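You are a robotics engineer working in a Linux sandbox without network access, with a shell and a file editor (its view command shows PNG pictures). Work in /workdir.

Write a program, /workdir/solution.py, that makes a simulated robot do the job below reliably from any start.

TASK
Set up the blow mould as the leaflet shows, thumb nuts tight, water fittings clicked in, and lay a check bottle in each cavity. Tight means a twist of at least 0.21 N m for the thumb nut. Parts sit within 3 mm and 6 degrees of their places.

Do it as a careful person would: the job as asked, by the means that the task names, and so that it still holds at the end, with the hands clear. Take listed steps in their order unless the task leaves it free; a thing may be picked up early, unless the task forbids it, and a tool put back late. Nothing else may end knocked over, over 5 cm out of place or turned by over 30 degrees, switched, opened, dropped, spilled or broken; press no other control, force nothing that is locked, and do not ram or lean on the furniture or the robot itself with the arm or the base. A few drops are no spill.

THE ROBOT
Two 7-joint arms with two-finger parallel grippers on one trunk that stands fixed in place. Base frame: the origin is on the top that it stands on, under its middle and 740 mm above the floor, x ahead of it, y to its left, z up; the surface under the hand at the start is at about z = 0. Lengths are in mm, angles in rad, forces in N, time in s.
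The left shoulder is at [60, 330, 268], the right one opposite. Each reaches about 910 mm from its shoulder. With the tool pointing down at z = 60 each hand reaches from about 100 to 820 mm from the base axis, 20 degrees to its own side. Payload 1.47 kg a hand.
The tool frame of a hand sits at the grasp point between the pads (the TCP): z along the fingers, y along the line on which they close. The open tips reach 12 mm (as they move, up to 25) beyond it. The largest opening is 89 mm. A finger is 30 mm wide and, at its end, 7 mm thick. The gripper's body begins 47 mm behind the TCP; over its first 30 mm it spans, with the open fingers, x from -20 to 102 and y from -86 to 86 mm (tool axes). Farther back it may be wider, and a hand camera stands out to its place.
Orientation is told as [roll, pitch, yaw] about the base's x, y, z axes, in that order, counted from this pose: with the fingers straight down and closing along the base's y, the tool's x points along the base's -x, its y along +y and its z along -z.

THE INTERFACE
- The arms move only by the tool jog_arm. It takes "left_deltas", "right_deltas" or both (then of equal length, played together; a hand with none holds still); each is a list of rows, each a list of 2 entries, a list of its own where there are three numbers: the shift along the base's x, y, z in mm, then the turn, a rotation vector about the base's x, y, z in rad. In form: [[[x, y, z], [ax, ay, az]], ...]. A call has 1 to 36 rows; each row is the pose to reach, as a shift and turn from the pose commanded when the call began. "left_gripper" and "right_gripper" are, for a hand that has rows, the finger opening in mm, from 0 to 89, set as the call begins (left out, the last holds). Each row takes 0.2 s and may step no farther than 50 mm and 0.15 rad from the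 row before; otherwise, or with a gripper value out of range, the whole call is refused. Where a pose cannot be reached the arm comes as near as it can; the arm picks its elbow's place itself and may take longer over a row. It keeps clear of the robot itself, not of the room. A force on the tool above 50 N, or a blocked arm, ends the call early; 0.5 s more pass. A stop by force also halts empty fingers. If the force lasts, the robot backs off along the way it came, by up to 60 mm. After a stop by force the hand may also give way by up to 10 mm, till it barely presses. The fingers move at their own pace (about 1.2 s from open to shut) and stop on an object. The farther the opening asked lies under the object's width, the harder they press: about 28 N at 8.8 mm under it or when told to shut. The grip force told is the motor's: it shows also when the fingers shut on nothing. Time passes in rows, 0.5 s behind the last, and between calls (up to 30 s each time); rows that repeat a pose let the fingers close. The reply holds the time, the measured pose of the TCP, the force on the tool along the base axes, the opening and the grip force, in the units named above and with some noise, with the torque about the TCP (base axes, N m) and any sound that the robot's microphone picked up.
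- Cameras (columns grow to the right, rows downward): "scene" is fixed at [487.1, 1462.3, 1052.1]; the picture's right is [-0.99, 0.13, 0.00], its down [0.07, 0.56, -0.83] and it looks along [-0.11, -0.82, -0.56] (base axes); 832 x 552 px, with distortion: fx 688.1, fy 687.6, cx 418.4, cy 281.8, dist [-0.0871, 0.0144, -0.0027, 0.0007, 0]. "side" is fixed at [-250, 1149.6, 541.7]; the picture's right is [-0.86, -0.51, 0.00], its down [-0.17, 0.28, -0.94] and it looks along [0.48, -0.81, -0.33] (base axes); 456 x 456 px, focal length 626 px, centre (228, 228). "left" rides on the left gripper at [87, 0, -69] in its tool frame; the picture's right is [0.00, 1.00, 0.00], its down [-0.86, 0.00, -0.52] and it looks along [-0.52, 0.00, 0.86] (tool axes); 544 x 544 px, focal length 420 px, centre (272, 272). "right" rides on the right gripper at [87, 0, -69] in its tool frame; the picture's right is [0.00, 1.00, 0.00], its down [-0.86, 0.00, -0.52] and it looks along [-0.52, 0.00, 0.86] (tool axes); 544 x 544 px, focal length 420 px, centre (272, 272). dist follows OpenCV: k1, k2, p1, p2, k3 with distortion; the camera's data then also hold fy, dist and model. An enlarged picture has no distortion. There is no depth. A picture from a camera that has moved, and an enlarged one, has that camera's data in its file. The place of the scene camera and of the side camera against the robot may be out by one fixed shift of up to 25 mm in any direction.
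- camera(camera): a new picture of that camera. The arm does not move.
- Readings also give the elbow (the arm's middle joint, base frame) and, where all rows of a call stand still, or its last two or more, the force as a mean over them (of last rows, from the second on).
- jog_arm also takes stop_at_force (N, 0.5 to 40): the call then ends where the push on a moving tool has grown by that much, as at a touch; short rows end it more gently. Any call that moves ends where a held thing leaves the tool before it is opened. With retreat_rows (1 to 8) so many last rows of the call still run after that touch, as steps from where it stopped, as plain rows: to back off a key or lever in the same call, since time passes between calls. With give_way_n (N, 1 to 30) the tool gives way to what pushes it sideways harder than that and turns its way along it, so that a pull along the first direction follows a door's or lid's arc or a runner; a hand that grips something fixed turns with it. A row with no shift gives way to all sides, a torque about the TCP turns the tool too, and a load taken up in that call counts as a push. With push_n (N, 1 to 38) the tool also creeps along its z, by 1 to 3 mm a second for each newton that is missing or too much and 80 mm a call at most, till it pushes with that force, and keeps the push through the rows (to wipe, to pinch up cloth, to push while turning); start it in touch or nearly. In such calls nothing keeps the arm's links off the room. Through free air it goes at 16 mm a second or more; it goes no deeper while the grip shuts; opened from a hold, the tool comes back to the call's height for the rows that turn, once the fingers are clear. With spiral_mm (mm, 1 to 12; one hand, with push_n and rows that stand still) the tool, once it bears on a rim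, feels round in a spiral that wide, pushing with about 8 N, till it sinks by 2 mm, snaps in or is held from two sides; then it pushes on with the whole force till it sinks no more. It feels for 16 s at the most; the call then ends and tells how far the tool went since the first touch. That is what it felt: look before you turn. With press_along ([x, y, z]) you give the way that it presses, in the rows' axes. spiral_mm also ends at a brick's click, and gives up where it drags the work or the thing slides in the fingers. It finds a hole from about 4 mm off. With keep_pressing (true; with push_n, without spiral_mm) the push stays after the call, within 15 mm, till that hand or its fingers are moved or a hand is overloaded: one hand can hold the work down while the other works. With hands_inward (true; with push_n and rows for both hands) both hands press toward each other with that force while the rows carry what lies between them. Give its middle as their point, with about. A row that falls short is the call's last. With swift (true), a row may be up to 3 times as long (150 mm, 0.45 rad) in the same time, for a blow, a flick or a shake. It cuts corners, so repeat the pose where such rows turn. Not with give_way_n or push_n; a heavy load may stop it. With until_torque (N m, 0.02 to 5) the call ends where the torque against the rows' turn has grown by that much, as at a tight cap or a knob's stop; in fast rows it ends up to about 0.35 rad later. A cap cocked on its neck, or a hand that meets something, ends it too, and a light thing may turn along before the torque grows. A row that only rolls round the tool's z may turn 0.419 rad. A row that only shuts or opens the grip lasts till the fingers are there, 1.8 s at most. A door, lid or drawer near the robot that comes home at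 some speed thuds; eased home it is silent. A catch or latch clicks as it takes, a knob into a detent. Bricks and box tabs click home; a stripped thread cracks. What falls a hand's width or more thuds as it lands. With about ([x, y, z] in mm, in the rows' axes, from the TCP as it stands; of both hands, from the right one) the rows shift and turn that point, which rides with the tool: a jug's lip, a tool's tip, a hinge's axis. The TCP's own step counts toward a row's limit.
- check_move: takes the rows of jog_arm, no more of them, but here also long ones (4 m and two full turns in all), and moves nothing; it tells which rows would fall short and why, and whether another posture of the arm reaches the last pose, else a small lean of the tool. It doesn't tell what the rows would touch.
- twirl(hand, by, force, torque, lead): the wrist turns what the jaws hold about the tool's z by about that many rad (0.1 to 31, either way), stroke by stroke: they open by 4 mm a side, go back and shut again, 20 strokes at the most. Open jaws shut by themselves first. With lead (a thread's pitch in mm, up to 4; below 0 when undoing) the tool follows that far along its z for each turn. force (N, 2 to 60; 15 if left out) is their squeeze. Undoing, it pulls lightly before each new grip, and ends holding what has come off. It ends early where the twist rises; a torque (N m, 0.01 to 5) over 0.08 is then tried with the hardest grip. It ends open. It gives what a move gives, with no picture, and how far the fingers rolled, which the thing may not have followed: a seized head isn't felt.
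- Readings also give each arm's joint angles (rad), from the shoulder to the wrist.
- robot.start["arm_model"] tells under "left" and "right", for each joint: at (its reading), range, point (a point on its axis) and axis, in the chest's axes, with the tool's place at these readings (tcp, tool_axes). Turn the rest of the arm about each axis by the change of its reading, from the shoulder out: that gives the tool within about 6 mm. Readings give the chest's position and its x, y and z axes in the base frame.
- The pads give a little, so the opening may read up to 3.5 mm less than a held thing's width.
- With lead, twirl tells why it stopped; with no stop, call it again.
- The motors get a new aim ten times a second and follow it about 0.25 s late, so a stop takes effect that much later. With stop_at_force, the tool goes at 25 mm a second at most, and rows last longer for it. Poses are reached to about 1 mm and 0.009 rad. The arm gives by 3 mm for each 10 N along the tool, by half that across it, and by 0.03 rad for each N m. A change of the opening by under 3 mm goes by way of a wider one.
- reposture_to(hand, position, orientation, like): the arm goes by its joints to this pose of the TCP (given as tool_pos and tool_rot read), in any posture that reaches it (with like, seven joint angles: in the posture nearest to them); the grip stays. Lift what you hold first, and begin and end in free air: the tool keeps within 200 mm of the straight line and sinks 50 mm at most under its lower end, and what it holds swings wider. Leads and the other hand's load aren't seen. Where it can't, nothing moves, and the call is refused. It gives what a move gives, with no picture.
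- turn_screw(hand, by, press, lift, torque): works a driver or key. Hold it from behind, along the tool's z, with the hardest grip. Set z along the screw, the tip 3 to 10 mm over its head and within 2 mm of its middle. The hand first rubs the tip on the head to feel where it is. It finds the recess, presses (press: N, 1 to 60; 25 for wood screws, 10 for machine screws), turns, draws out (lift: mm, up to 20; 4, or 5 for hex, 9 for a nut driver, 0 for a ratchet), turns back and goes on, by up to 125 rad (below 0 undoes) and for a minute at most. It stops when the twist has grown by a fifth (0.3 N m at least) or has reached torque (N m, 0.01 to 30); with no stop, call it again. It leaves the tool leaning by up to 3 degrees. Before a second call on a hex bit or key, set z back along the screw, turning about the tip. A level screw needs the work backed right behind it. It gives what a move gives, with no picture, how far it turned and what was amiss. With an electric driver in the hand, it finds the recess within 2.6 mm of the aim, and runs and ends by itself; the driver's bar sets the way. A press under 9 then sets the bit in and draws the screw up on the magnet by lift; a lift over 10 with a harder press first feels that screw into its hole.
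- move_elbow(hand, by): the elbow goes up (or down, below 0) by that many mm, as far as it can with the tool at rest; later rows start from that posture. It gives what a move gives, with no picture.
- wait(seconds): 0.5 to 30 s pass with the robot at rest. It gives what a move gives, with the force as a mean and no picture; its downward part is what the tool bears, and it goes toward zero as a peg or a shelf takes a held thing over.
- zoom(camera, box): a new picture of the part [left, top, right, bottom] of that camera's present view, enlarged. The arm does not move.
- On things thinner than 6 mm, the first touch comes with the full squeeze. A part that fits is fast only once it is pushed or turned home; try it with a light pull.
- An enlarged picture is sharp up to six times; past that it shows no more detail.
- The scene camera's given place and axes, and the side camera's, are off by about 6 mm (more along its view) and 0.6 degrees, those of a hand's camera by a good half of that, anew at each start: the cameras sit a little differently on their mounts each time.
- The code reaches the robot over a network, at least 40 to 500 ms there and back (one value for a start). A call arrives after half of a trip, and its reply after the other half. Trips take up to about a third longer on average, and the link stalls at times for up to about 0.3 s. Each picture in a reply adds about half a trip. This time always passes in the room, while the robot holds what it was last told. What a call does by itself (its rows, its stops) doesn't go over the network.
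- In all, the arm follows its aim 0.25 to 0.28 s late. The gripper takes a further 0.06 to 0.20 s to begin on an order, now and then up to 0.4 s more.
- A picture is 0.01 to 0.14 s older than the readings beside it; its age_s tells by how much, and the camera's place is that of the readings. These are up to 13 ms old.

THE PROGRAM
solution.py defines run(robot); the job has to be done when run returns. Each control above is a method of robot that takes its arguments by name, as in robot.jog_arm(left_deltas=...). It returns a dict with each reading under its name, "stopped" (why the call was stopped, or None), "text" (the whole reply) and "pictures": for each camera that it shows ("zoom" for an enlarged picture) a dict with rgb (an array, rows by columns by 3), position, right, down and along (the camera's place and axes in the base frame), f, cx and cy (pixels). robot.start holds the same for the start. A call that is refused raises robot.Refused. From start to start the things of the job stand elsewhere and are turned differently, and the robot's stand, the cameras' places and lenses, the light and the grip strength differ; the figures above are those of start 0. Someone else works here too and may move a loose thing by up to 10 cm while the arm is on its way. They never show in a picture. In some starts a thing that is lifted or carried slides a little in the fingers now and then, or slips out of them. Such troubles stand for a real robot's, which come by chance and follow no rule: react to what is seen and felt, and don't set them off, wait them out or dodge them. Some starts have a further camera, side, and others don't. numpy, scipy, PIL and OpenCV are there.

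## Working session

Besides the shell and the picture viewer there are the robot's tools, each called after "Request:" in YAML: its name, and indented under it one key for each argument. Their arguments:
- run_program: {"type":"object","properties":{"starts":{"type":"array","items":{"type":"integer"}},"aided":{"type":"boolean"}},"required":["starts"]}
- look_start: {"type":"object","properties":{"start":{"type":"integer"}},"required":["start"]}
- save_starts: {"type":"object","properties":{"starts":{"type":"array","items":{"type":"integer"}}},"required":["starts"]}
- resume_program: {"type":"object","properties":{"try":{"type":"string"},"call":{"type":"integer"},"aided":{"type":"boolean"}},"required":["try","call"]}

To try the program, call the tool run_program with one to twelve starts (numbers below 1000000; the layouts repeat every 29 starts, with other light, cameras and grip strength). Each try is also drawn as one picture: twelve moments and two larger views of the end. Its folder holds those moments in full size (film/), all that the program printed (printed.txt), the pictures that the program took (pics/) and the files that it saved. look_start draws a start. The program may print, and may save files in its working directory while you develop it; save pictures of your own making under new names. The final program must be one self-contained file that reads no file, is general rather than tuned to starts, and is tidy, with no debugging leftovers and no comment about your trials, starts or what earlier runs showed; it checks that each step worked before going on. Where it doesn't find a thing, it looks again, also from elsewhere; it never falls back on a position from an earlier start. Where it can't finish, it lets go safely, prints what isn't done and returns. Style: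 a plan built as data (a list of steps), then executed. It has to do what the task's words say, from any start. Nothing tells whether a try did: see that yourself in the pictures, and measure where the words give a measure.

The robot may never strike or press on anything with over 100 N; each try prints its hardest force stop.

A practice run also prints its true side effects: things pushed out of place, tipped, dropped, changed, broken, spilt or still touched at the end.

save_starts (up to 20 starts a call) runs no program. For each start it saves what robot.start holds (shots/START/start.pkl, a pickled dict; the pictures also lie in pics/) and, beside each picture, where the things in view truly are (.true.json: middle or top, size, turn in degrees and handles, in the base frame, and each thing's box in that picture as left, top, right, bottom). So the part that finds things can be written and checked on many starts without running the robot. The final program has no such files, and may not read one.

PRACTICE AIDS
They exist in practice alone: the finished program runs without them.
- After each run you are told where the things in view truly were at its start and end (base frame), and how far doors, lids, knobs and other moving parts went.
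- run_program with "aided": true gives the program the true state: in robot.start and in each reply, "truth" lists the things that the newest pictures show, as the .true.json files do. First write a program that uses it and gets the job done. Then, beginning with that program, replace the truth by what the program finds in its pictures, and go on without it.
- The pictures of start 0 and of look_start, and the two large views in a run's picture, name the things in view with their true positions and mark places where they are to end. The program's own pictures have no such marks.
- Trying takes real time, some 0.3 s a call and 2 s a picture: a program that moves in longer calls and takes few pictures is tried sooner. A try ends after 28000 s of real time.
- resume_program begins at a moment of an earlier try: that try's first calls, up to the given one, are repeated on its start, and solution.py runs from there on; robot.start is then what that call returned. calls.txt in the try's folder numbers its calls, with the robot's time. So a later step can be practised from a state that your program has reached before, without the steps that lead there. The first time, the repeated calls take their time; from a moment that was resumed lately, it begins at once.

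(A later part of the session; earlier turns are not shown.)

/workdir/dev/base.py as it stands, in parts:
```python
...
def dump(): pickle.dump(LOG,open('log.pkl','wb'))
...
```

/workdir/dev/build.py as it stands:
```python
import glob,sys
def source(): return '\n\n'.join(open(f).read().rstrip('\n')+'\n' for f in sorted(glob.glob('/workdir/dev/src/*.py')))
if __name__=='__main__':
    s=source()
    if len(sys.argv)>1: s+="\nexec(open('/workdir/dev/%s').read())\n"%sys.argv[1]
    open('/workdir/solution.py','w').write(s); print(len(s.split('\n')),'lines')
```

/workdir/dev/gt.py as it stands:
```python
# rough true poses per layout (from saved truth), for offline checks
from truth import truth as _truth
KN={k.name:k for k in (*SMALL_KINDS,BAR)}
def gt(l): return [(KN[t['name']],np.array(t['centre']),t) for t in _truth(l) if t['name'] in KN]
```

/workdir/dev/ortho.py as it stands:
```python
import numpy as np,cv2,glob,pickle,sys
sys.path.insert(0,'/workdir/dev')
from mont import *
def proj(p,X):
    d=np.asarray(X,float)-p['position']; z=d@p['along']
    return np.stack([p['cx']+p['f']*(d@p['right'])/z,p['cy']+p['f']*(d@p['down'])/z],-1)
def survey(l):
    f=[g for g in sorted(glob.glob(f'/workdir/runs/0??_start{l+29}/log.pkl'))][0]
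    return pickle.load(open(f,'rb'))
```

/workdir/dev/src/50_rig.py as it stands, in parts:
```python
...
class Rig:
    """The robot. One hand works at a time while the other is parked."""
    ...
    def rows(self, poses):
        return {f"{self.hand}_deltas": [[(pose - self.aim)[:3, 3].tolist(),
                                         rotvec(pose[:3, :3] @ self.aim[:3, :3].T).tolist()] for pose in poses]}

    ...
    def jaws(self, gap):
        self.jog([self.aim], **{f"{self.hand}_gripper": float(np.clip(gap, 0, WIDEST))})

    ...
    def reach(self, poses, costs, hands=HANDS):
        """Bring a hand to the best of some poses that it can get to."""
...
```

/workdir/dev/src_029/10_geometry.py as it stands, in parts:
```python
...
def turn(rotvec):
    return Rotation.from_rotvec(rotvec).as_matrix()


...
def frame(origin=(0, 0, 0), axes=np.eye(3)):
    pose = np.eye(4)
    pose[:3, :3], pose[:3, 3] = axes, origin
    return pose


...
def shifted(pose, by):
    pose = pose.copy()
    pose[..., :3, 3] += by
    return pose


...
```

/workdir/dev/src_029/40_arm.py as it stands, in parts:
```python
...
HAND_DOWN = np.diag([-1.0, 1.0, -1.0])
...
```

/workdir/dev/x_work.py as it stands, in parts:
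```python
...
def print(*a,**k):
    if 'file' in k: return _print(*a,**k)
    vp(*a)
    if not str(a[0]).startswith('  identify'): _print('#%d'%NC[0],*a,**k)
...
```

```bash
cd /workdir; sed -n 514,535p runs/029_start13/verbose.txt | cut -c1-230; echo; sed -n 512,575p runs/029_start26/verbose.txt | cut -c1-230; sed -n 46,52p runs/029_start0/verbose.txt | cut -c1-230
```

```text
   #543 repos l    -> [117.  830.1 408.5] F [ 0.5 -0.6  0.1] gap 88.6 
   #544 repos r    -> [ 400.  -668.1  314.9] F [ 0.1  0.2 -0.6] gap 88.8 
   #545 repos r    -> [ 448.7 -400.1  104.7] F [0.8 0.2 0.1] gap 88.8 
   #546 jog_a r [0. 0. 0.] 1 {'right_gripper': 34.0} -> [ 449.5 -400.2  105.7] F [-0.7  0.  -1.2] gap 33.6 right_mean force: [-0.04, 0.11, 0.07]
  sight v124 guide bush shift [ 0.66 -0.34  0.  ] turn 0.003 merit 0.87
   #549 jog_a r [ -0.5  -1.  -59. ] 12 {'stop_at_force': 4.0} -> [ 449.2 -400.6   46.9] F [-0.1 -0.2 -0.2] gap 33.6 
   #550 jog_a r [ 0.1 -0.2 -0.2] 1  -> [ 449.  -400.6   47. ] F [ 0.2  0.6 -0.3] gap 33.6 
   #551 jog_a r [  0.   0. -16.] 7 {'stop_at_force': 4.0} -> [ 449.3 -400.2   30.3] F [ 0.   0.  -0.4] gap 33.6 
   #552 jog_a r [0. 0. 0.] 1 {'right_gripper': 0.0} -> [ 449.3 -400.6   30.6] F [0.7 0.6 0. ] gap 19.4 right_mean force: [0.02, 0.06, 0.26]
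   #553 jog_a r [ 0.  0. 75.] 16 {'stop_at_force': 15} -> [ 449.9 -401.   104.7] F [ 0.4 -0.2 -0.1] gap 19.4 
   REFUSED reposture_to right from [-0.24  0.08 -0.03  2.31  0.23  0.95  0.63] [ 449.9 -401.   104.7] to [ 0.39  0.48  0.    1.78  0.92  1.87 -2.45] [350.15  10.48 224.2 ] gap 19.4 held guide bush it found no way there; nothing mo
guide bush on the red side: reposture_to was refused: it found no way there; nothing moved.
   #554 repos r    -> [ 449.  -400.8  105.3] F [0.3 0.1 0.6] gap 19.4 
   #555 jog_a r [  0.   0. -66.] 14 {'stop_at_force': 2.5} -> [ 449.6 -400.7   39.2] F [-0.5 -0.6 -0.5] gap 19.4 
   #556 jog_a r [-0.2  0.   0.2] 1  -> [ 448.8 -400.2   38.9] F [0.9 0.2 0.1] gap 19.4 
   #557 jog_a r [  0.   0. -10.] 4 {'stop_at_force': 2.5} -> [ 449.  -400.5   30.6] F [ 0.8  0.2 -0.2] gap 19.4 
   #558 jog_a r [0. 0. 0.] 1 {'right_gripper': 34.0} -> [ 449.1 -400.4   29.6] F [0.1 0.  0.6] gap 33.8 right_mean force: [0.01, -0.07, 0.36]
   #559 jog_a r [ 0.  0. 73.] 15 {'stop_at_force': 15} -> [ 449.5 -401.3  102.7] F [ 0.5  0.5 -0.4] gap 33.8 
   #560 repos r    -> [ 495.7 -437.4  214.8] F [-0.6 -0.1  0.7] gap 33.8 
   #561 jog_a r [0. 0. 0.] 1 {'right_gripper': 89.0} -> [ 495.9 -437.5  214.6] F [-0.4  0.1 -0.3] gap 88.8 right_mean force: [0.14, 0.02, -0.22]
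   #563 repos r    -> [ 460.3 -304.7  214.4] F [-0.8  0.3  0.3] gap 88.8 
  identify#22 ['bush'] [ 440. -381.   10.] -> guide bush [ 437.7 -382.8    9.8] tilt 90 merit 0.85 1.8s

 move guide bush [  94. -132.   17.] left c2.9(1.1 1.6 0.1) tilt 0->0 open 14 tip [ 0.  0. 18.] end [276.  77.  27.] 6s
   #544 repos l    -> [ 234.5 -214.2  208.6] F [-0.6  0.1  0.8] gap 88.9 
   #545 repos l    -> [ 174.5 -150.   100.5] F [ 0.2  0.2 -0.9] gap 88.9 
   #546 repos l    -> [ 118.5 -131.8  143.4] F [ 0.  -0.1 -0.5] gap 88.9 
   #547 repos l    -> [  93.3 -131.6  118. ] F [ 0.1 -0.3  0.4] gap 88.9 
   #548 jog_a l [0. 0. 0.] 1 {'left_gripper': 34.0} -> [  93.4 -131.7  118.2] F [-0.2 -0.5  0.2] gap 33.6 left_mean force: [-0.07, -0.25, -0.07]
  sight v127 guide bush shift [0.3  0.48 0.  ] turn 0.000 merit 0.81
   #551 jog_a l [  0.3   0.9 -59. ] 12 {'stop_at_force': 4.0} -> [  93.  -131.7   59.4] F [ 0.4  0.1 -0.3] gap 33.6 
   #552 jog_a l [ 0.5  0.5 -0.2] 1  -> [  94.  -130.6   59.5] F [-0.6 -0.1  0.1] gap 33.6 
   #553 jog_a l [  0.   0. -16.] 7 {'stop_at_force': 4.0} -> [  94.2 -130.9   42.8] F [0.2 0.6 0.2] gap 33.6 
   #554 jog_a l [0. 0. 0.] 1 {'left_gripper': 0.0} -> [  94.1 -130.9   42.7] F [-0.9  0.   0.1] gap 19.6 left_mean force: [0.06, -0.46, 0.12]
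   #555 jog_a l [ 0.  0. 75.] 16 {'stop_at_force': 15} -> [  94.3 -129.6  118.8] F [ 0.3  0.1 -0.6] gap 19.6 
   REFUSED reposture_to left from [ 0.16  0.77  1.49  2.17 -0.89  1.1  -1.02] [  94.3 -129.6  118.8] to [ 0.51 -0.2   0.75  1.7   0.    1.5  -0.47] [ 184.46 -100.18  409.07] gap 19.6 held guide bush it found no way there; nothing 
guide bush on the blue side: reposture_to was refused: it found no way there; nothing moved.
   #556 repos l    -> [  94.6 -131.1  118.1] F [-0.8 -1.1 -0.3] gap 19.6 
   #557 jog_a l [  0.   0. -66.] 14 {'stop_at_force': 2.5} -> [  93.6 -130.2   51. ] F [ 0.2  0.6 -1. ] gap 19.6 
   #558 jog_a l [ 0.3 -0.4  0.4] 1  -> [  94.7 -131.5   52.2] F [ 0.1 -0.3 -0.6] gap 19.6 
   #559 jog_a l [  0.   0. -10.] 4 {'stop_at_force': 2.5} -> [  94.  -131.4   42.7] F [0.  0.1 0.2] gap 19.6 stopped in row 4 (left hand): touch
   #560 jog_a l [0. 0. 0.] 1 {'left_gripper': 34.0} -> [  94.1 -131.4   42.6] F [ 0.4  0.4 -0.2] gap 33.5 left_mean force: [-0.02, -0.16, -0.01]
   #561 jog_a l [ 0.   0.  56.9] 12 {'stop_at_force': 15} -> [  94.7 -131.    99.5] F [-0.5 -0.2  0.2] gap 33.5 
   #562 repos l    -> [  94.8 -131.5  124.4] F [ 0.3  0.8 -0.3] gap 33.5 
   #563 repos l    -> [ 173.2 -144.6  126. ] F [-0.4 -0.5  0.6] gap 33.5 
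   #564 repos l    -> [ 209.8 -187.6  282.3] F [ 0.5  0.4 -0.5] gap 33.5 
   #565 repos l    -> [ 149.4 -187.3  222.5] F [-0.8  0.5 -0.2] gap 33.5 
   #566 jog_a l [0. 0. 0.] 1 {'left_gripper': 89.0} -> [ 149.5 -187.7  222.4] F [ 0.4  1.  -0.4] gap 88.9 left_mean force: [0.08, 0.05, 0.16]
   #568 repos l    -> [149.5 -75.5 222.4] F [ 0.3  1.2 -0.4] gap 88.9 
  identify#25 ['bush'] [  94. -132.   17.] -> guide bush [  93.6 -131.9   17.5] tilt 0 merit 0.86 0.3s
 move guide bush [  94. -132.   17.] left c2.8(1.1 1.6 0.1) tilt 0->0 open 14 tip [ 0.  0. 18.] end [276.  77.  27.] 5s
   #570 repos l    -> [208.7 -75.2 281.9] F [ 0.9  1.  -0.1] gap 88.9 
   #571 repos l    -> [171.8 -81.8 130.1] F [-0.4  0.8 -1.5] gap 88.9 
   #572 repos l    -> [  93.4 -131.8  143.2] F [-0.3  0.2  0.6] gap 88.9 
   #573 repos l    -> [  93.  -132.1  117.8] F [ 0.7 -0.2  0.6] gap 88.9 
   #574 jog_a l [0. 0. 0.] 1 {'left_gripper': 34.0} -> [  93.4 -132.1  117.9] F [ 0.2 -0.2  0.2] gap 34.8 left_mean force: [-0.22, 0.04, -0.13]
  sight v130 guide bush shift [0.2  0.53 0.  ] turn 0.000 merit 0.84
   #577 jog_a l [ -0.1   0.2 -59. ] 12 {'stop_at_force': 4.0} -> [  93.6 -130.9   58.8] F [ 0.5 -1.2  0.5] gap 34.8 
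   #578 jog_a l [-0.1 -0.5  0.1] 1  -> [  94.  -132.1   58.8] F [ 0.3 -0.1 -0.4] gap 34.8 
   #579 jog_a l [  0.   0. -16.] 7 {'stop_at_force': 4.0} -> [  93.9 -132.4   42.3] F [0.8 0.8 0. ] gap 34.8 
   #580 jog_a l [0. 0. 0.] 1 {'left_gripper': 0.0} -> [  93.8 -131.9   42.5] F [-0.8  0.5  0.4] gap 20.0 left_mean force: [0.03, -0.19, 0.21]
   #581 jog_a l [ 0.  0. 75.] 15 {'stop_at_force': 15} -> [  93.5 -131.7  118.2] F [ 0.9  0.9 -1.2] gap 20.0 
   REFUSED reposture_to left from [ 0.17  0.75  1.48  2.16 -0.87  1.09  1.33] [  93.5 -131.7  118.2] to [ 0.52 -0.2   0.74  1.7   0.    1.5   1.88] [ 184.29 -100.06  409.6 ] gap 20.0 held guide bush it found no way there; nothing 
guide bush on the blue side: reposture_to was refused: it found no way there; nothing moved.
   #582 repos l    -> [  93.5 -131.7  117.9] F [-0.5 -0.2  0.5] gap 20.0 
   #583 jog_a l [  0.   0. -66.] 14 {'stop_at_force': 2.5} -> [  93.6 -132.1   51.6] F [-0.3 -0.2 -0.5] gap 20.0 
   #584 jog_a l [  0.   0. -10.] 5 {'stop_at_force': 2.5} -> [  93.8 -132.1   42.4] F [-0.1 -0.5  0.7] gap 20.0 stopped in row 5 (left hand): touch
   #585 jog_a l [0. 0. 0.] 1 {'left_gripper': 34.0} -> [  93.8 -132.1   42.3] F [-0.6 -0.1  0.8] gap 33.9 left_mean force: [-0.05, 0.18, 0.17]
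   #586 jog_a l [ 0.   0.  57.1] 12 {'stop_at_force': 15} -> [  93.7 -131.8  100. ] F [ 0.1  0.  -0.1] gap 33.9 
   #587 repos l    -> [ 153.4 -132.1  160.7] F [0.  0.9 1. ] gap 33.9 
   #588 repos l    -> [ 156.5 -146.5  141.9] F [-0.2  0.1 -0.4] gap 33.9 
   #589 repos l    -> [ 148.9 -187.5  221.9] F [-0.4 -0.4  0.5] gap 33.9 
   #590 jog_a l [0. 0. 0.] 1 {'left_gripper': 89.0} -> [ 149.2 -187.4  221.8] F [-0.5  1.8  0.1] gap 88.6 left_mean force: [0.05, 0.3, -0.15]
   #592 repos l    -> [149.5 -76.  222. ] F [0.2 0.5 0. ] gap 88.6 
  identify#26 ['bush'] [  94. -132.   17.] -> guide bush [  92.9 -132.5   17.4] tilt 0 merit 0.87 0.2s
 move guide bush [  93. -133.   17.] left c2.8(1.1 1.6 0.1) tilt 0->0 open 14 tip [ 0.  0. 18.] end [276.  77.  27.] 5s
   #594 repos l    -> [155.6 -82.9 134.2] F [ 0.5  0.2 -0.2] gap 88.6 
   #595 repos l    -> [ 152.8 -132.2  178.2] F [ 0.4  0.1 -0.1] gap 88.6 
   #596 repos l    -> [  93.  -132.9  117.7] F [-0.1  0.4  0. ] gap 88.6 
   #597 jog_a l [0. 0. 0.] 1 {'left_gripper': 34.0} -> [  93.2 -133.   117.8] F [-0.1  0.7  0.6] gap 33.7 left_mean force: [0.07, 0.22, -0.1]
  sight v133 guide bush shift [0.19 0.28 0.  ] turn 0.000 merit 0.85
   #600 jog_a l [  0.3  -0.1 -59. ] 12 {'stop_at_force': 4.0} -> [  92.5 -131.9   59.1] F [-0.2 -0.7  0.3] gap 33.7 
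   #601 jog_a l [ 0.4 -0.5 -0.1] 1  -> [  93.7 -132.9   59.1] F [0.5 0.4 0.2] gap 33.7 
   #602 jog_a l [ -0.   0. -16.] 7 {'stop_at_force': 4.0} -> [  93.8 -133.1   43.3] F [-0.6 -0.4  0.6] gap 33.7 
   #603 jog_a l [0. 0. 0.] 1 {'left_gripper': 0.0} -> [  93.9 -133.    43.3] F [ 0.   0.5 -0.1] gap 19.9 left_mean force: [-0.17, -0.15, -0.05]
   #604 jog_a l [ 0. -0. 75.] 16 {'stop_at_force': 15} -> [  93.8 -132.8  118.4] F [-0.6  0.  -0.3] gap 19.9 
   #605 repos l    -> [  94.1 -132.9  178.6] F [-0.3 -0.6 -0.1] gap 19.9 
   #65 repos l    -> [413.5 231.7 274.1] F [ 0.7 -0.8  0.1] gap 89.0 
   #66 repos l    -> [ 210.6 -188.   220. ] F [ 0.2  0.  -0.3] gap 89.0 
   #68 repos l    -> [ 128.8 -103.7  433.2] F [-0.1 -0.1 -0.2] gap 89.0 
   REFUSED reposture_to left from [ 1.36 -0.2   0.04  1.7   0.01  1.5  -0.42] [ 128.8 -103.7  433.2] to [ 1.53  0.06 -0.    2.    0.    1.09 -2.39] [  78.12 -153.63  220.02] gap 89.0 held None it found no way there; nothing moved
   #69 repos l    -> [167.6 -85.6 193.7] F [-0.6 -0.6  0.7] gap 89.0 
  identify#6 ['nut', 'bush'] [ 134. -209.   15.] -> thumb nut [ 133.  -207.1    7. ] tilt 0 merit 0.89 0.4s
   #71 repos l    -> [312.1 -57.1 219.9] F [-0.7  0.3 -0.2] gap 89.0 
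```

```bash
cd /workdir; f=runs/029_start7/verbose.txt; a=$(grep -n "STEP guide pin on the red" $f | cut -d: -f1); sed -n "$a,+75p" $f | grep -v "gripper': 89" | cut -c1-250
```

```text
== STEP guide pin on the red side call 638 real 1801
 move guide pin [   5. -411.   28.] right c2.7(0.8 1.2 0.7) tilt 30->30 open 14 tip [ 6.  0. 27.] end [ 278. -278.   27.] 4s
   #639 repos r    -> [ 383.9 -399.7  163.8] F [ 0.3  1.  -0.9] gap 88.8 
   #640 repos r    -> [ 155.8 -559.5  141.1] F [-0.3 -0.4  0.1] gap 88.8 
   #641 repos r    -> [ -29.4 -469.2  123.4] F [-0.3 -0.9  0.9] gap 88.8 
   #642 jog_a r [0. 0. 0.] 1 {'right_gripper': 28.0} -> [ -29.3 -469.7  123.4] F [-0.1 -0.1 -0.2] gap 28.3 right_mean force: [0.19, 0.17, 0.0]
  sight v135 guide pin shift [ 0.38  0.78 -0.  ] turn 0.000 merit 0.75
   #645 jog_a r [ 25.9  45.  -62.7] 17 {'stop_at_force': 4.0} -> [  -3.3 -424.5   61.4] F [ 0.4 -0.1  0.1] gap 28.3 
   #646 jog_a r [ 0.2 -0.2 -0.4] 1  -> [  -3.3 -424.5   61.5] F [0.6 0.1 0.1] gap 28.3 
   #647 jog_a r [  5.1   8.8 -12.3] 7 {'stop_at_force': 4.0} -> [   1.7 -418.    51.4] F [-0.5 -0.3 -0.2] gap 28.3 right hand out of reach, approached as far as the arm can: row 7 (row 7: the arm would meet the robot's body; short by 3.0 mm and 0.0 r
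guide pin on the red side: the hand met something on its way to the guide pin.
   #648 jog_a r [-21.1 -36.8  52.8] 14 {'stop_at_force': 15} -> [ -20.3 -455.1  104.6] F [-0.2  0.4 -0.7] gap 28.3 
   #649 repos r    -> [ -50.3 -465.8  232.7] F [-0.4  0.7 -0.7] gap 28.3 
   #652 repos r    -> [  95.8 -501.6  206.2] F [-0.9 -0.8 -0.4] gap 89.0 
  identify#20 ['pin'] [   5. -411.   28.] -> guide pin [   5.  -411.1   27.6] tilt 0 merit 0.77 0.7s
 move guide pin [   5. -411.   28.] right c2.6(0.8 1.1 0.7) tilt 30->30 open 14 tip [ 6.  0. 27.] end [ 278. -278.   27.] 4s
   #654 repos r    -> [   4.5 -469.7  123.3] F [-0.4 -0.1 -0.8] gap 89.0 
   #655 jog_a r [0. 0. 0.] 1 {'right_gripper': 28.0} -> [   4.8 -469.7  123.4] F [-0.6 -0.2 -0.4] gap 27.8 right_mean force: [-0.11, -0.06, 0.0]
  sight v138 guide pin shift [-0.15  1.    0.  ] turn 0.000 merit 0.70
guide pin on the red side: the hand does not get at the guide pin.
   #658 repos r    -> [ -51.  -465.7  232.8] F [-0.2  0.   1.1] gap 27.8 
   #661 repos r    -> [  95.7 -500.5  206.3] F [-0.7  0.6  1.6] gap 88.9 
  identify#21 ['pin'] [   5. -410.   28.] -> guide pin [   5.  -411.3   27.6] tilt 0 merit 0.76 0.3s
 move guide pin [   5. -411.   28.] right c2.6(0.8 1.1 0.7) tilt 30->30 open 14 tip [ 6.  0. 27.] end [ 278. -278.   27.] 2s
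   #663 repos r    -> [  12.4 -491.5  164.3] F [-0.1 -0.2  0.1] gap 88.9 
   #664 repos r    -> [ -49.5 -442.1  123.8] F [0.2 0.  0.3] gap 88.9 
   #665 jog_a r [0. 0. 0.] 1 {'right_gripper': 28.0} -> [ -49.5 -442.1  123.5] F [-0.3  0.2  0.5] gap 27.8 right_mean force: [-0.12, 0.03, 0.04]
  sight v141 guide pin shift [1.01 0.67 0.  ] turn 0.000 merit 0.79
guide pin on the red side: the hand does not get at the guide pin.
   #668 repos r    -> [ -50.  -466.4  232.3] F [-0.2  0.6 -0.3] gap 27.8 
   #671 repos r    -> [  96.8 -501.5  206. ] F [ 0.3  0.4 -0.1] gap 88.9 
  identify#22 ['pin'] [   6. -411.   28.] -> guide pin [   4.9 -411.2   27.6] tilt 0 merit 0.78 0.3s
 move guide pin [   5. -411.   28.] right c4.0(1.1 2.2 0.7) tilt 30->30 open 14 tip [ 4.  0. 34.] end [ 278. -278.   27.] 5s
   #673 repos r    -> [  24.8 -445.3  130.1] F [-0.4  0.9  0.2] gap 88.9 
   #674 jog_a r [0. 0. 0.] 1 {'right_gripper': 28.0} -> [  24.4 -445.8  130.5] F [0.3 0.5 0.7] gap 28.0 right_mean force: [0.2, -0.06, 0.05]
  sight v144 guide pin shift [-0.47  0.72  0.  ] turn 0.000 merit 0.77
guide pin on the red side: the hand does not get at the guide pin.
   #677 repos r    -> [  -6.2 -481.4  223.7] F [ 0.8 -1.   0.8] gap 28.0 
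   #678 repos r    -> [ -42.1 -541.3  292.5] F [0.8 0.  1. ] gap 28.0 
   #679 repos r    -> [ -15.8 -486.6  232.3] F [ 0.7 -0.6  0.1] gap 28.0 
   #682 repos r    -> [ -72.1 -389.8  232.3] F [-0.4 -0.2  0.6] gap 88.6 
  identify#23 ['pin'] [   4. -411.   28.] -> guide pin [   5.2 -411.3   27.6] tilt 0 merit 0.77 0.3s
 move guide pin [   5. -411.   28.] right c5.0(1.1 2.9 0.9) tilt 30->30 open 14 tip [-4.  0. 34.] end [ 278. -278.   27.] 6s
   #684 repos r    -> [ -44.4 -442.   265.7] F [-0.9  0.4  0.5] gap 88.6 
   #685 repos r    -> [ -31.2 -508.2  269.6] F [ 0.3 -0.9  0.2] gap 88.6 
   #686 repos r    -> [ -26.4 -444.9  230.7] F [-0.1 -0.3  0. ] gap 88.6 
   #687 repos r    -> [  25.6 -446.2  130.3] F [ 0.2  0.6 -0.1] gap 88.6 
   #688 jog_a r [0. 0. 0.] 1 {'right_gripper': 28.0} -> [  25.4 -446.2  130.4] F [-0.2 -0.7  0.2] gap 27.4 right_mean force: [0.06, 0.22, 0.05]
  sight v147 guide pin shift [-0.54  0.12  0.  ] turn 0.000 merit 0.84
guide pin on the red side: the hand does not get at the guide pin.
   #691 repos r    -> [  19.  -470.7  155.4] F [0.  0.5 0.2] gap 27.4 
   #692 repos r    -> [  -7.1 -485.9  246.5] F [ 0.5  1.  -0.2] gap 27.4 
   #693 repos r    -> [ -41.9 -541.4  292.5] F [-0.9  0.5  0.2] gap 27.4 
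   #694 repos r    -> [ -15.9 -487.4  232.5] F [ 0.6 -0.2  0.1] gap 27.4 
   #697 repos r    -> [ -72.1 -390.5  232.5] F [-0.5  0.2  0.1] gap 88.9 
  identify#24 ['pin'] [   5. -411.   28.] -> guide pin [   5.1 -411.3   27.6] tilt 0 merit 0.75 0.6s
 move guide pin [   5. -411.   28.] right c2.9(0.9 1.0 1.1) tilt 45->45 open 14 tip [ 7.  0. 30.] end [ 278. -278.   27.] 16s
   #699 repos r    -> [ -55.8 -442.   191.9] F [0.1 0.2 0.8] gap 88.9 
   #700 repos r    -> [ -11.4 -475.5  122.2] F [ 0.7 -0.4 -0.4] gap 88.9 
   #701 jog_a r [0. 0. 0.] 1 {'right_gripper': 28.0} -> [ -11.6 -475.1  122.3] F [ 0.   0.  -0.2] gap 27.9 right_mean force: [0.0, -0.06, 0.09]
  sight v150 guide pin shift [-0.21  1.28  0.  ] turn 0.000 merit 0.77
   #704 jog_a r [ 11.7  45.7 -62.2] 16 {'stop_at_force': 4.0} -> [  -0.8 -428.7   61.7] F [ 0.3 -0.2  0. ] gap 27.9 
   #705 jog_a r [ 0.3 -0.3 -0.7] 1  -> [   0.1 -429.6   59.7] F [ 0.5 -0.2  0.6] gap 27.9 
   #706 jog_a r [  2.5   9.3 -12.8] 7 {'stop_at_force': 4.0} -> [   2.6 -420.3   46.5] F [-0.7  0.9 -1. ] gap 27.9 
   #707 jog_a r [0. 0. 0.] 1 {'right_gripper': 0.0} -> [   2.6 -420.3   46.5] F [-0.2 -0.6  0.5] gap 13.8 right_mean force: [-0.09, -0.16, 0.02]
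   #708 jog_a r [-14.6 -54.4  75. ] 19 {'stop_at_force': 15} -> [ -12.6 -475.9  121.6] F [ 0.1 -1.2 -0.5] gap 13.8 
   #709 repos r    -> [  12.4 -476.5  146.3] F [ 0.   1.  -0.1] gap 13.8 
   #710 repos r    -> [ 191.2 -446.9  127.9] F [ 0.3  0.2 -0.6] gap 13.8 
   #711 repos r    -> [ 280.3 -288.   122.7] F [-1.7 -0.5 -0.8] gap 13.8 
  grasp v151 guide pin slide [-0.73  0.17 -0.61] turn [ 0.  9. -0.] agree 0.74 true slide [ 0.26  1.07 -1.11] tilt 0
  mould v152 vs own [-0.74  0.67  0.  ] vs mean [-0.81  1.18  0.  ] yaw -2.1 agree 0.77
```

```bash
cd /workdir; f=runs/029_start7/verbose.txt; a=$(grep -n "STEP thumb nut on the far" $f | cut -d: -f1); sed -n "$a,+16p" $f | grep -v "gripper': 89" | cut -c1-250; echo ...;  a=$(grep -n "does not take the thread" $f | cut -d: -f1); sed -n "$((a-48)),$((a+1))p" $f | cut -c1-230; echo; f=runs/029_start9/verbose.txt; a=$(grep -n "met something" $f | cut -d: -f1); sed -n "$((a-8)),$((a+14))p" $f | cut -c1-230
```

```text
== STEP thumb nut on the far stud call 324 real 797
 move thumb nut [ 450. -194.   13.] left c4.3(2.7 0.5 1.1) tilt 8->45 open 14 tip [-11.   0.  15.] end [400. 139.   0.] 4s
   #325 repos l    -> [ 360.2 -193.2  162.8] F [ 0.2  0.  -0.5] gap 88.9 
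   #326 repos l    -> [ 452.3 -210.4  108.4] F [ 0.1 -0.8  0. ] gap 88.9 
   #327 jog_a l [0. 0. 0.] 1 {'left_gripper': 41.4} -> [ 452.1 -210.4  108.4] F [ 0.   0.  -0.7] gap 41.2 left_mean force: [0.05, 0.16, 0.07]
  sight v87 thumb nut shift [ 0.48  4.99 -0.  ] turn 0.022 merit 0.63
   #330 jog_a l [ -0.1   4.9 -58.4] 12 {'stop_at_force': 4.0} -> [ 451.5 -205.5   49.1] F [ 0.   0.1 -0.6] gap 41.2 
   #331 jog_a l [ 0.1 -0.3  0.5] 1  -> [ 451.7 -205.6   49.9] F [-0.1 -0.4  0.7] gap 41.2 
   #332 jog_a l [  0.   0. -16.] 7 {'stop_at_force': 4.0} -> [ 451.9 -206.    34.8] F [-0.3  0.1 -0.2] gap 41.2 
   #333 jog_a l [0. 0. 0.] 1 {'left_gripper': 0.0} -> [ 451.8 -205.9   34.7] F [-0.2  0.4  0. ] gap 25.8 left_mean force: [-0.16, 0.09, 0.16]
   #334 jog_a l [ 0.   0.  74.4] 15 {'stop_at_force': 15} -> [ 452.5 -205.9  109.4] F [ 1.1 -0.3 -0.9] gap 25.8 
   #335 repos l    -> [425.3 133.1 132.8] F [-1.3  0.5 -0.8] gap 25.8 
   #336 repos l    -> [399.9 132.8 108.3] F [ 0.4 -0.5 -0.8] gap 25.8 
  grasp v88 thumb nut slide [0. 0. 0.] turn [0. 0. 0.] agree 0.24 true slide [-582.7  -152.87 -479.95] tilt 0
thumb nut on the far stud: the thumb nut does not sit in the fingers as it should.
   #338 repos l    -> [425.2 133.  133.1] F [ 0.   0.8 -1.1] gap 25.8 
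   #339 repos l    -> [ 451.6 -205.7  109.2] F [ 0.4 -0.2 -0.1] gap 25.8 
...
   #396 jog_a r [0. 0. 0.] 1 {'right_gripper': 0.0} -> [ 248.9 -611.3   29.3] F [ 0.6 -1.   0.1] gap 28.0 right_mean force: [-0.14, 0.02, 0.48]
   #397 jog_a r [ 0.  0. 75.] 15 {'stop_at_force': 15} -> [ 250.6 -612.6  104.5] F [ 0.5  0.3 -1.4] gap 28.0 
   #398 repos r    -> [ 354.4 -356.   109.2] F [-0.4  0.3 -0.2] gap 28.0 
   #399 repos r    -> [ 237.7 -150.   104.8] F [ 0.1  0.3 -0.9] gap 28.0 
  grasp v97 thumb nut slide [-0.1   0.01 -0.09] turn [ 0. -2.  0.] agree 0.84 true slide [-0.86 -0.5  -0.38] tilt 0
  mould v98 vs own [-0.17 -0.22  0.  ] vs mean [-0.14  0.33  0.  ] yaw -0.5 agree 0.75
   #402 jog_a r [  1.5   0.3 -14.4] 4 {'stop_at_force': 3} -> [ 239.3 -150.2   89.3] F [ 0.1 -1.1  0.1] gap 28.0 
   #403 jog_a r [0.2 0.  0.6] 1  -> [ 239.2 -150.4   91.5] F [ 0.  -0.7 -1.2] gap 28.0 
   #404 jog_a r [ 0.   0.  -7.5] 6 {'stop_at_force': 3} -> [ 239.4 -150.1   87.3] F [0.2 0.2 0.2] gap 28.0 stopped in row 5 (right hand): touch
   #405 jog_a r [0. 0. 0.] 2 {'push_n': 9, 'spiral_mm': 3.5, 'press_along': [0, 0, -1]} -> [ 244.  -150.    81.1] F [-0.6 -0.8  0.1] gap 26.2 right_mean force: [-0.13, -0.84, 7.12] | the right tool went since the first touch: [4.0
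   #406 jog_a r [0.  0.  2.9] 2 {'stop_at_force': 3} -> [ 243.8 -150.1   84.7] F [-0.1  0.   0.4] gap 26.2 
   #407 jog_a r [-0.2  0.7  0. ] 5  -> [ 243.9 -148.6   85.3] F [-0.6 -0.3 -0.9] gap 26.2 
   #408 jog_a r [ 0.   0.  -0.8] 4  -> [ 243.8 -148.8   84. ] F [ 0.  -0.3  0.1] gap 26.2 right_mean force: [0.16, 0.08, -0.67]
   #409 jog_a r [ 0.   0.  -0.8] 4  -> [ 243.4 -148.8   82.8] F [-0.5 -0.4 -1.2] gap 26.2 right_mean force: [-0.19, 0.45, -0.26]
   #410 jog_a r [ 0.   0.  -0.8] 4  -> [ 244.  -148.9   82.1] F [1.1 2.1 0.9] gap 26.2 right_mean force: [0.78, 1.17, 0.49]
   #411 jog_a r [ 0.   0.  -0.8] 4  -> [ 244.3 -148.7   81.8] F [1.5 0.6 2.3] gap 26.2 right_mean force: [1.03, 1.08, 2.04]
   #412 jog_a r [ 0.   0.  -0.8] 4  -> [ 244.1 -148.6   81.3] F [2.2 2.3 3.2] gap 26.2 right_mean force: [2.21, 1.99, 3.61]
   #413 jog_a r [-2.  -0.5  0. ] 19  -> [ 244.1 -150.8   82.6] F [ 6.2 -2.   4.9] gap 26.2 
   #414 jog_a r [ 2.3 -1.1  2.6] 1  -> [ 244.1 -150.9   82.7] F [1.3 0.  1.6] gap 26.2 
   #415 jog_a r [0.  0.  0.9] 4  -> [ 244.8 -150.6   84.1] F [-0.5  0.5  0.2] gap 26.2 right_mean force: [0.18, 0.07, -0.73]
   #416 jog_a r [0.  0.  0.9] 4  -> [ 245.7 -151.3   84.8] F [ 0.2  0.2 -1.4] gap 26.2 right_mean force: [0.11, 0.25, -0.69]
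   #417 jog_a r [0.  0.  0.9] 4  -> [ 244.4 -151.    85.7] F [ 0.2 -1.2  0. ] gap 26.2 right_mean force: [-0.02, -0.09, -0.27]
   #418 jog_a r [0.  0.  0.9] 4  -> [ 244.5 -150.9   86.3] F [ 0.2  0.1 -0.7] gap 26.2 right_mean force: [0.22, 0.14, -0.51]
   #419 jog_a r [0.  0.  0.9] 4  -> [ 244.3 -151.    87.1] F [ 1.   0.4 -0.1] gap 26.2 right_mean force: [0.03, -0.13, -0.45]
   #420 jog_a r [0.  0.  0.9] 4  -> [ 244.4 -151.2   88.4] F [ 0.2 -0.2 -0.2] gap 26.2 right_mean force: [-0.24, -0.11, -0.17]
   #421 jog_a r [0.  0.  0.9] 4  -> [ 244.4 -151.    89. ] F [ 0.4 -0.1 -0.3] gap 26.2 right_mean force: [-0.2, -0.09, -0.47]
   #422 jog_a r [ 0.3 -0.2  0.1] 1  -> [ 244.4 -151.    89. ] F [ 0.5 -0.5 -1.8] gap 26.2 
   #423 jog_a r [-0.1  0.1 15.2] 4 {'stop_at_force': 15} -> [ 245.6 -150.5  104.3] F [ 0.  -0.3 -0.7] gap 26.2 
  grasp v99 thumb nut slide [-4.43  0.09 -4.  ] turn [ -0. -13.  -0.] agree 0.58 true slide [-1.18  0.65 -5.25] tilt 31
  mould v100 vs own [0.05 0.56 0.  ] vs mean [0.08 1.1  0.  ] yaw -0.3 agree 0.81
   #426 jog_a r [ -0.3   1.7 -17.8] 18 {'stop_at_force': 3} -> [ 244.3 -148.6   86.4] F [-0.2  0.2 -0.3] gap 26.2 
   #427 jog_a r [-0.2 -0.4  0. ] 1  -> [ 244.5 -148.8   86.7] F [-0.5  0.8 -0.3] gap 26.2 
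   #428 jog_a r [ 0.   0.  -6.6] 5 {'stop_at_force': 3} -> [ 244.4 -149.7   81.1] F [-0.5 -1.   0. ] gap 26.2 stopped in row 5 (right hand): touch
   #429 jog_a r [-0.6  2.3  0. ] 5  -> [ 243.3 -147.5   81.4] F [-0.7  0.5 -1.4] gap 26.2 
   #430 jog_a r [ 0.   0.  -0.8] 4  -> [ 243.6 -147.3   81.2] F [0.3 0.1 1.9] gap 26.2 right_mean force: [0.07, 0.24, 1.88]
   #431 jog_a r [ 0.   0.  -0.8] 4  -> [ 243.4 -148.    81.2] F [0.8 0.4 2.7] gap 26.2 right_mean force: [0.32, 0.72, 2.76]
   #432 jog_a r [ 0.   0.  -0.8] 4  -> [ 243.4 -147.9   81.2] F [-1.2 -0.8  6.3] gap 26.2 right_mean force: [-0.81, -1.14, 6.16]
   #433 jog_a r [-7.2 -8.7  0. ] 19  -> [ 235.5 -155.7   80.6] F [-0.5 -3.7  7.2] gap 26.2 
   #434 jog_a r [-0.6  0.4  1.9] 1  -> [ 235.3 -155.8   80.7] F [-0.3  0.1  1.4] gap 26.2 
   #435 jog_a r [0.  0.  0.9] 4  -> [ 235.4 -155.7   80.7] F [-0.3 -0.1  0.4] gap 26.2 right_mean force: [-0.28, -0.58, 0.53]
   #436 jog_a r [0.  0.  0.9] 4  -> [ 236.1 -155.9   81.6] F [-0.9 -0.7 -0.9] gap 26.2 right_mean force: [-0.56, -0.62, -0.25]
   #437 jog_a r [0.  0.  0.9] 4  -> [ 236.3 -155.9   82.9] F [-0.4 -0.3 -0.2] gap 26.2 right_mean force: [-0.12, -0.06, -0.58]
   #438 jog_a r [0.  0.  0.9] 4  -> [ 236.2 -155.9   83.6] F [-0.5  0.3  0.3] gap 26.2 right_mean force: [0.15, -0.32, -0.81]
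   #439 jog_a r [0.  0.  0.9] 4  -> [ 237.2 -156.1   84.6] F [-1.1  0.2 -0.8] gap 26.2 right_mean force: [0.15, 0.07, -0.47]
   #440 jog_a r [0.  0.  0.9] 4  -> [ 236.  -156.1   86.2] F [ 0.3  0.  -0.2] gap 26.2 right_mean force: [0.1, 0.12, -0.35]
   #441 jog_a r [0.  0.  0.9] 4  -> [ 236.  -156.2   86.2] F [ 0.  -0.7 -0.5] gap 26.2 right_mean force: [-0.12, 0.01, -0.62]
   #442 jog_a r [ 0.5 -0.5 -0.7] 1  -> [ 237.2 -156.3   86. ] F [ 0.2 -0.3 -0.7] gap 26.2 
   #443 jog_a r [-0.   0.  14.3] 3 {'stop_at_force': 15} -> [ 235.7 -156.3  100.1] F [ 0.   0.  -0.7] gap 26.2 
thumb nut on the near stud: the thumb nut does not take the thread.
   #444 repos r    -> [ 352.8 -349.8  111. ] F [-0.4 -0.8 -0.1] gap 26.2 

== STEP blue water fitting on the blue side call 398 real 1200
 move blue water fitting [149. -51.  18.] right c1.3(1.1 0.1 0.1) tilt 0->0 open 14 tip [ 0.  0. 18.] end [224.  78.  29.] 2s
   #399 repos r    -> [148.8 -50.5 118.1] F [ 0.8 -0.6  0.6] gap 88.9 
   #400 jog_a r [0. 0. 0.] 1 {'right_gripper': 31.0} -> [148.8 -50.1 118.3] F [-0.8 -0.4 -0.3] gap 30.7 right_mean force: [-0.04, -0.17, 0.0]
  sight v100 blue water fitting shift [ 0.26 -0.47  0.  ] turn 0.000 merit 0.92
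   #403 jog_a r [ -0.1  -0.7 -59. ] 12 {'stop_at_force': 4.0} -> [149.1 -51.8  59.1] F [ 0.2 -0.8  0.7] gap 30.7 
   #404 jog_a r [-0.2  0.3 -0. ] 1  -> [147.8 -50.4  59.2] F [ 0.7  0.  -0.3] gap 30.7 
   #405 jog_a r [  0.   0. -16.] 7 {'stop_at_force': 4.0} -> [147.9 -48.7  42.1] F [0.  0.  0.1] gap 30.7 
blue water fitting on the blue side: the hand met something on its way to the blue water fitting.
   #406 jog_a r [-0.  -0.  57.6] 12 {'stop_at_force': 15} -> [149.  -50.3 101.2] F [0.  0.6 0.7] gap 31.0 
   #407 repos r    -> [169.5  25.1 222.6] F [ 0.3 -0.5 -0.1] gap 31.0 
   #408 jog_a r [0. 0. 0.] 1 {'right_gripper': 89.0} -> [169.6  25.7 223.2] F [ 0.1 -0.2 -0.4] gap 88.6 right_mean force: [-0.16, 0.03, 0.01]
   #410 repos r    -> [ 204.7 -106.7  222.9] F [-0.3  0.5  0.2] gap 88.6 
  identify#20 ['blue'] [149. -51.  18.] -> blue water fitting [148.8 -51.2  18. ] tilt 0 merit 0.90 0.5s
 move blue water fitting [149. -51.  18.] right c1.3(1.1 0.1 0.1) tilt 0->0 open 14 tip [ 0.  0. 18.] end [224.  78.  29.] 2s
   #412 repos r    -> [149.2 -51.  118.1] F [ 0.3 -0.4  0. ] gap 88.6 
   #413 jog_a r [0. 0. 0.] 1 {'right_gripper': 31.0} -> [149.2 -51.1 118. ] F [ 0.2  0.3 -0.1] gap 31.2 right_mean force: [0.13, 0.15, -0.02]
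  sight v103 blue water fitting shift [-0.32 -0.52  0.  ] turn 0.000 merit 0.90
   #416 jog_a r [ -0.2  -0.1 -59. ] 12 {'stop_at_force': 4.0} -> [147.8 -51.7  59.2] F [-0.7 -0.3  0.5] gap 31.2 
   #417 jog_a r [ 0.5  0.3 -0.1] 1  -> [149.2 -50.9  59.6] F [ 0.1  0.6 -0.2] gap 31.2 
   #418 jog_a r [ -0.  -0. -16.] 7 {'stop_at_force': 4.0} -> [149.  -50.9  42.8] F [ 0.7 -1.1  0.1] gap 31.2 
   #419 jog_a r [0. 0. 0.] 1 {'right_gripper': 0.0} -> [149.1 -50.   42.6] F [0.  0.  0.7] gap 16.8 right_mean force: [0.03, 0.18, 0.03]
   #420 jog_a r [ 0.  0. 75.] 15 {'stop_at_force': 15} -> [149.4 -50.7 117.3] F [ 0.1 -1.3 -0.2] gap 16.8 
```

```bash
cd /workdir; ls dev; cat dev/t_probe.py | head -50; ls runs/026*; grep -l "check_move" dev/x_*.py
```

```text
ba.py
base.py
build.py
ed.py
gt.py
kin.py
lib.py
m1.py
m2.py
m3.py
m4.py
measure.py
mont.py
ortho.py
plot.py
src
src_023
src_028
src_029
t_arm.py
t_as2.py
t_as3.py
t_as4.py
t_as5.py
t_aside.py
t_col.py
t_g2.py
t_grasp.py
t_id.py
t_plan.py
t_probe.py
t_ray.py
t_route.py
t_self.py
t_show.py
t_tmp.py
t_tmp2.py
t_tmp3.py
t_tmp4.py
t_unex.py
t_v.py
truth.py
x_log.py
x_probe.py
x_probe2.py
x_self.py
x_survey.py
x_t.py
x_work.py
exec(open('/workdir/dev/lib.py').read())
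import re,collections
D=[]
for s in (2,6):
    m,c,out=pickle.load(open(f'runs/026_start{s}/log.pkl','rb'))
    for o in out:
        g=re.search(r'\(row (\d+): (.*?); short by ([\d.]+) mm and ([\d.]+) rad',o['c'])
        o['s']=s
        if not g: o['why']='ok'; o['row']=None; D.append(o); continue
        o['row']=int(g[1]); o['why']=re.sub(r'[\d, ]+ at.*',' limit',g[2]); o['short']=float(g[3]); o['rad']=float(g[4])
        P=o['poses'][o['row']-1]; out_=unit((o['poses'][0]-o['poses'][1])[:3,3])
        o['P']=shifted(P,out_*o['short']); o['out']=out_; D.append(o)
runs/026_start2:
calls.txt
film
film.png
log.pkl
pics
printed.txt
solution.py

runs/026_start6:
calls.txt
film
film.png
log.pkl
pics
printed.txt
solution.py
dev/x_probe.py
dev/x_self.py
```

```bash
cd /workdir; cat dev/x_probe.py; cat dev/x_probe2.py | head -40; cat dev/t_col.py
```

```text
import pickle,time,re
def run(robot):
    rig=Rig(robot); rng=np.random.default_rng(int(abs(robot.start['left_tool_pos'][0])*10)); out=[]; T0=time.time()
    for pos in ([1500,0,300],[60,-330,150],[400,0,-200]):
        try: print(robot.reposture_to(hand='left',position=pos,orientation=[0,0,0])['text'][:100]) if pos[2]>0 else print(robot.check_move(left_deltas=[[[0,0,-500],[0,0,0]]])['text'])
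        except robot.Refused as e: print(pos,e)
    for hand,tg,az0 in (('left',np.array([60,-330.,0]),0.7),('right',np.array([60,-330.,0]),0.3),('right',np.zeros(3),-0.3)):
        for gap in (30,89):
            for rep in range(12 if hand=='left' else 5):
                az=az0+rng.uniform(-.7,.7); out_=np.array([np.cos(az),np.sin(az),0]); yaw=rng.uniform(0,6.28)
                T=frame(tg+out_*260+Z*190,turn(np.cross(Z,out_)*0.4)@turn(Z*yaw)@HAND_DOWN)
                try: rig.reach(T[None],np.zeros(1),[hand])
                except Trouble as e: print(e); continue
                rig.jaws(gap)
                for k in range(22):
                    tilt=rng.choice([0,rng.uniform(0,.7),rng.uniform(0,1.4)]); side=turn(Z*rng.uniform(-.9,.9))@out_
                    P=frame(tg+out_*230+Z*rng.choice([rng.uniform(3,50),rng.uniform(3,160)]),turn(np.cross(Z,side)*tilt)@turn(Z*(yaw+rng.uniform(-.6,.6)))@HAND_DOWN)
                    poses=[P]+[shifted(P,-out_*(30+6*i)) for i in range(1,30)]+[P]
                    t=time.time(); c=robot.check_move(**rig.rows(poses))['text']
                    out.append(dict(hand=hand,tg=tg,gap=gap,poses=np.array(poses),c=c,q=rig.joints(),t=time.time()-t))
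            print(hand,gap,len(out),time.time()-T0)
            pickle.dump((robot.start['arm_model'],robot.start['chest position'],out),open('log.pkl','wb'))
import pickle,time,re
np.set_printoptions(precision=2,suppress=True,linewidth=200)
def run(robot):
    rig=Rig(robot); rng=np.random.default_rng(int(abs(robot.start['left_tool_pos'][0])*10)); out=[]; T0=time.time()
    rig.room.things.append(Thing(LEAFLET,frame((560,0,0),LEAFLET_LEAN)));rig.room.things.append(Thing(LEAFLET,frame((560,400,0),LEAFLET_LEAN)));rig.room.things.append(Thing(LEAFLET,frame((560,-400,0),LEAFLET_LEAN)))
    cmd=Rig.command
    def spy(s,name,aim,**k):
        if name!='reposture_to': return cmd(s,name,aim,**k)
        o=dict(hand=s.hand,q0=s.joints(),q=np.array(k['like']),gap=s.gap,other=s.joints(HANDS[s.hand=='left']),ok=False); out.append(o)
        r=cmd(s,name,aim,**k); o.update(ok=True,q1=s.joints(),stopped=r['stopped'],t=r['t']); return r
    Rig.command=spy
    qa,qb=np.array([-0.34,-0.03,0,2.39,0.35,0.85,1.18]),np.array([0.22,0.56,0,1.9,0.74,1.82,-2.69]); arm=rig.arms['right']
    for j7a,j7b in ((1.18,-2.69),(0,-2.69),(-2,-2.69),(1.18,-2),(1.18,0),(2.7,-2.7)):
        qa[6],qb[6]=j7a,j7b
        try: rig.travel('right',qa,arm.pose(qa)); rig.jaws(19); rig.follow([qb]); print(j7a,j7b,'ok',rig.joints())
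        except Trouble as e: print(j7a,j7b,e)
    noway=0
    for hand in ('right','left','right','left'):
        n=0
        while n<45:
            gap=rng.choice([20,35,70,89]); near=rng.random()<.55
            az=rng.uniform(-1.7,1.7); o=np.array([np.cos(az),np.sin(az),0])
            p=COLUMNS[rng.integers(2)]+o*rng.uniform(95,220) if near else np.array([rng.uniform(60,480),rng.uniform(-600,600),0])
            tilt=rng.choice([0,rng.uniform(0,.8),rng.uniform(0,1.6)]); side=turn(Z*rng.uniform(-1.2,1.2))@o if near else turn(Z*rng.uniform(0,7))@o
            R=turn(np.cross(Z,side)*tilt); T=frame(p,R@turn(Z*(rng.uniform(0,6.28) if tilt<.5 else yaw_of(frame(axes=np.column_stack([side,np.cross(Z,side),Z])))+np.pi*rng.integers(2)))@HAND_DOWN)
            T=shifted(T,Z*(CRUISE+5-apply(T,np.vstack([PALM.corners,fingers(gap).shape.corners]))[:,2].min()))
            if min(rig.hand_clearance(T[None],g)[0] for g in (gap,rig.gap))<1: continue
            q,c=rig.postures(hand,T[None])
            if not np.isfinite(c[0]): continue
            n+=1
            try: rig.travel(hand,q[0],T); rig.jaws(gap)
            except Trouble as e:
                if 'no clear' in str(e): noway+=1; out.append(dict(hand=rig.hand,q0=rig.joints(),q=q[0],gap=rig.gap,ok=None))
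                elif 'refused' not in str(e): print(e)
        print(hand,len(out),'refused',sum(o['ok'] is False for o in out),'noway',noway,time.time()-T0)
        pickle.dump((robot.start['arm_model'],robot.start['chest position'],out),open('log.pkl','wb'))
exec(open('/workdir/dev/lib.py').read()); exec(open('/workdir/dev/gt.py').read())
from ortho import survey
def chroma(rgb):
    l=np.log(cv2.GaussianBlur(rgb.astype(np.float32),(0,0),.8)+6); return np.dstack([l[...,0]-l[...,1],l[...,2]-l[...,1],l[...,1]])
cols=['base','neck','body','nut','bush','pin','blue','red','bar','table','mould','tray']
ims={k:np.zeros((400,400)) for k in cols}; tabs=[]
for l in range(29):
    S=survey(l); G=gt(l); by=[c for k,c,t in G if k is BOTTLE]; ym=np.mean([c[1] for c in by])+311
    free=grid(steps(140,540,12),steps(ym-620,ym+620,12),[0]); free=free[((free[:,1]>ym+230)|(free[:,1]<ym-470))&(np.min([norm(free-c,axis=1) for k,c,t in G],0)>60)]
    for h in HANDS:
        ps=[p for p in S if p['hand']==h]; C=[chroma(p['rgb']) for p in ps]
        def samp(p,c,P):
            v=View(p); u=v.project(P); u=u[v.holds(u)&(u[:,1]<340)].astype(int); return c[u[:,1],u[:,0]]
        per=[samp(p,c,free) for p,c in zip(ps,C)]
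        if sum(map(len,per))<20: continue
        tab=np.median(np.vstack(per),0); tabs.append(tab)
        if l<3: print([np.median(x,0).round(2).tolist() for x in per if len(x)>10])
        for p,c,f in zip(ps,C,per):
            def add(k,px):
                u=((px[:,0]-tab[0]+1.0)*160).astype(int).clip(0,399); v=((px[:,1]-tab[1]+1.5)*140).astype(int).clip(0,399); np.add.at(ims[k],(v,u),1)
            add('table',f); add('mould',samp(p,c,grid(steps(220,390,9),steps(ym-90,ym+90,9),[40]))); add('tray',samp(p,c,grid(steps(220,400,9),steps(ym-380,ym-250,9),[18])))
            for k,cen,t in G:
                n=[x for x in cols if k.name.startswith(x) or k.name.endswith(x)]
                r=16 if 'insert' in k.name else 6
                if n: add(n[0],samp(p,c,cen+grid(steps(-r,r,1.5),steps(-r,r,1.5),[4])))
print(np.percentile(tabs,[0,10,50,90,100],axis=0))
out=[]
for k,h in ims.items():
    g=cv2.GaussianBlur(h,(0,0),1.2); g=(255*(g/g.max())**.3).astype(np.uint8); im=np.dstack([g]*3)
    for u in np.arange(-1,1.5,.25): im[:,int((u+1)*160),2]=255 if u==0 else 150
    for v in np.arange(-1.5,1.3,.25): im[int((v+1.5)*140),:,2]=255 if v==0 else 150
    cv2.putText(im,k,(5,20),0,.7,(255,255,0),2); out.append(im)
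mont(out,4,sz=340)
```

```bash
cd /workdir; cat > dev/x_t.py <<'E'
import pickle,time,re
def run(robot):
    rig=Rig(robot); rng=np.random.default_rng(int(abs(robot.start['left_tool_pos'][0])*10)); out=[]; T0=time.time()
    for hand,tg,sg in (('right',np.array([60,-330.,0]),-1),('left',np.array([60,330.,0]),1)):
        for az0 in (1.5,1.8,2.1,2.4,-1.6,-2.0):
            for gap in (28,50):
                az=sg*(az0+rng.uniform(-.15,.15)); out_=np.array([np.cos(az),np.sin(az),0]); yaw=az+np.pi*rng.integers(2)
                T=frame(tg+out_*230+Z*190,turn(np.cross(Z,out_)*0.5)@turn(Z*yaw)@HAND_DOWN)
                try: rig.reach(T[None],np.zeros(1),[hand])
                except Trouble as e: continue
                rig.jaws(gap)
                for k in range(8):
                    tilt=rng.uniform(.4,1.0); side=turn(Z*rng.uniform(-.5,.5))@out_
                    P=frame(tg+out_*190+Z*rng.uniform(20,60),turn(np.cross(Z,side)*tilt)@turn(Z*(yaw+rng.uniform(-.5,.5)))@HAND_DOWN)
                    poses=[P]+[shifted(P,-out_*(30+3*i)) for i in range(1,33)]+[P]
                    c=robot.check_move(**rig.rows(poses))['text']
                    out.append(dict(hand=hand,tg=tg,gap=gap,poses=np.array(poses),c=c,az=az,tilt=tilt))
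    pickle.dump(out,open('log.pkl','wb')); print(len(out),' '*1200)
E
python3 dev/build.py x_t.py
```

```text
2134 lines
```

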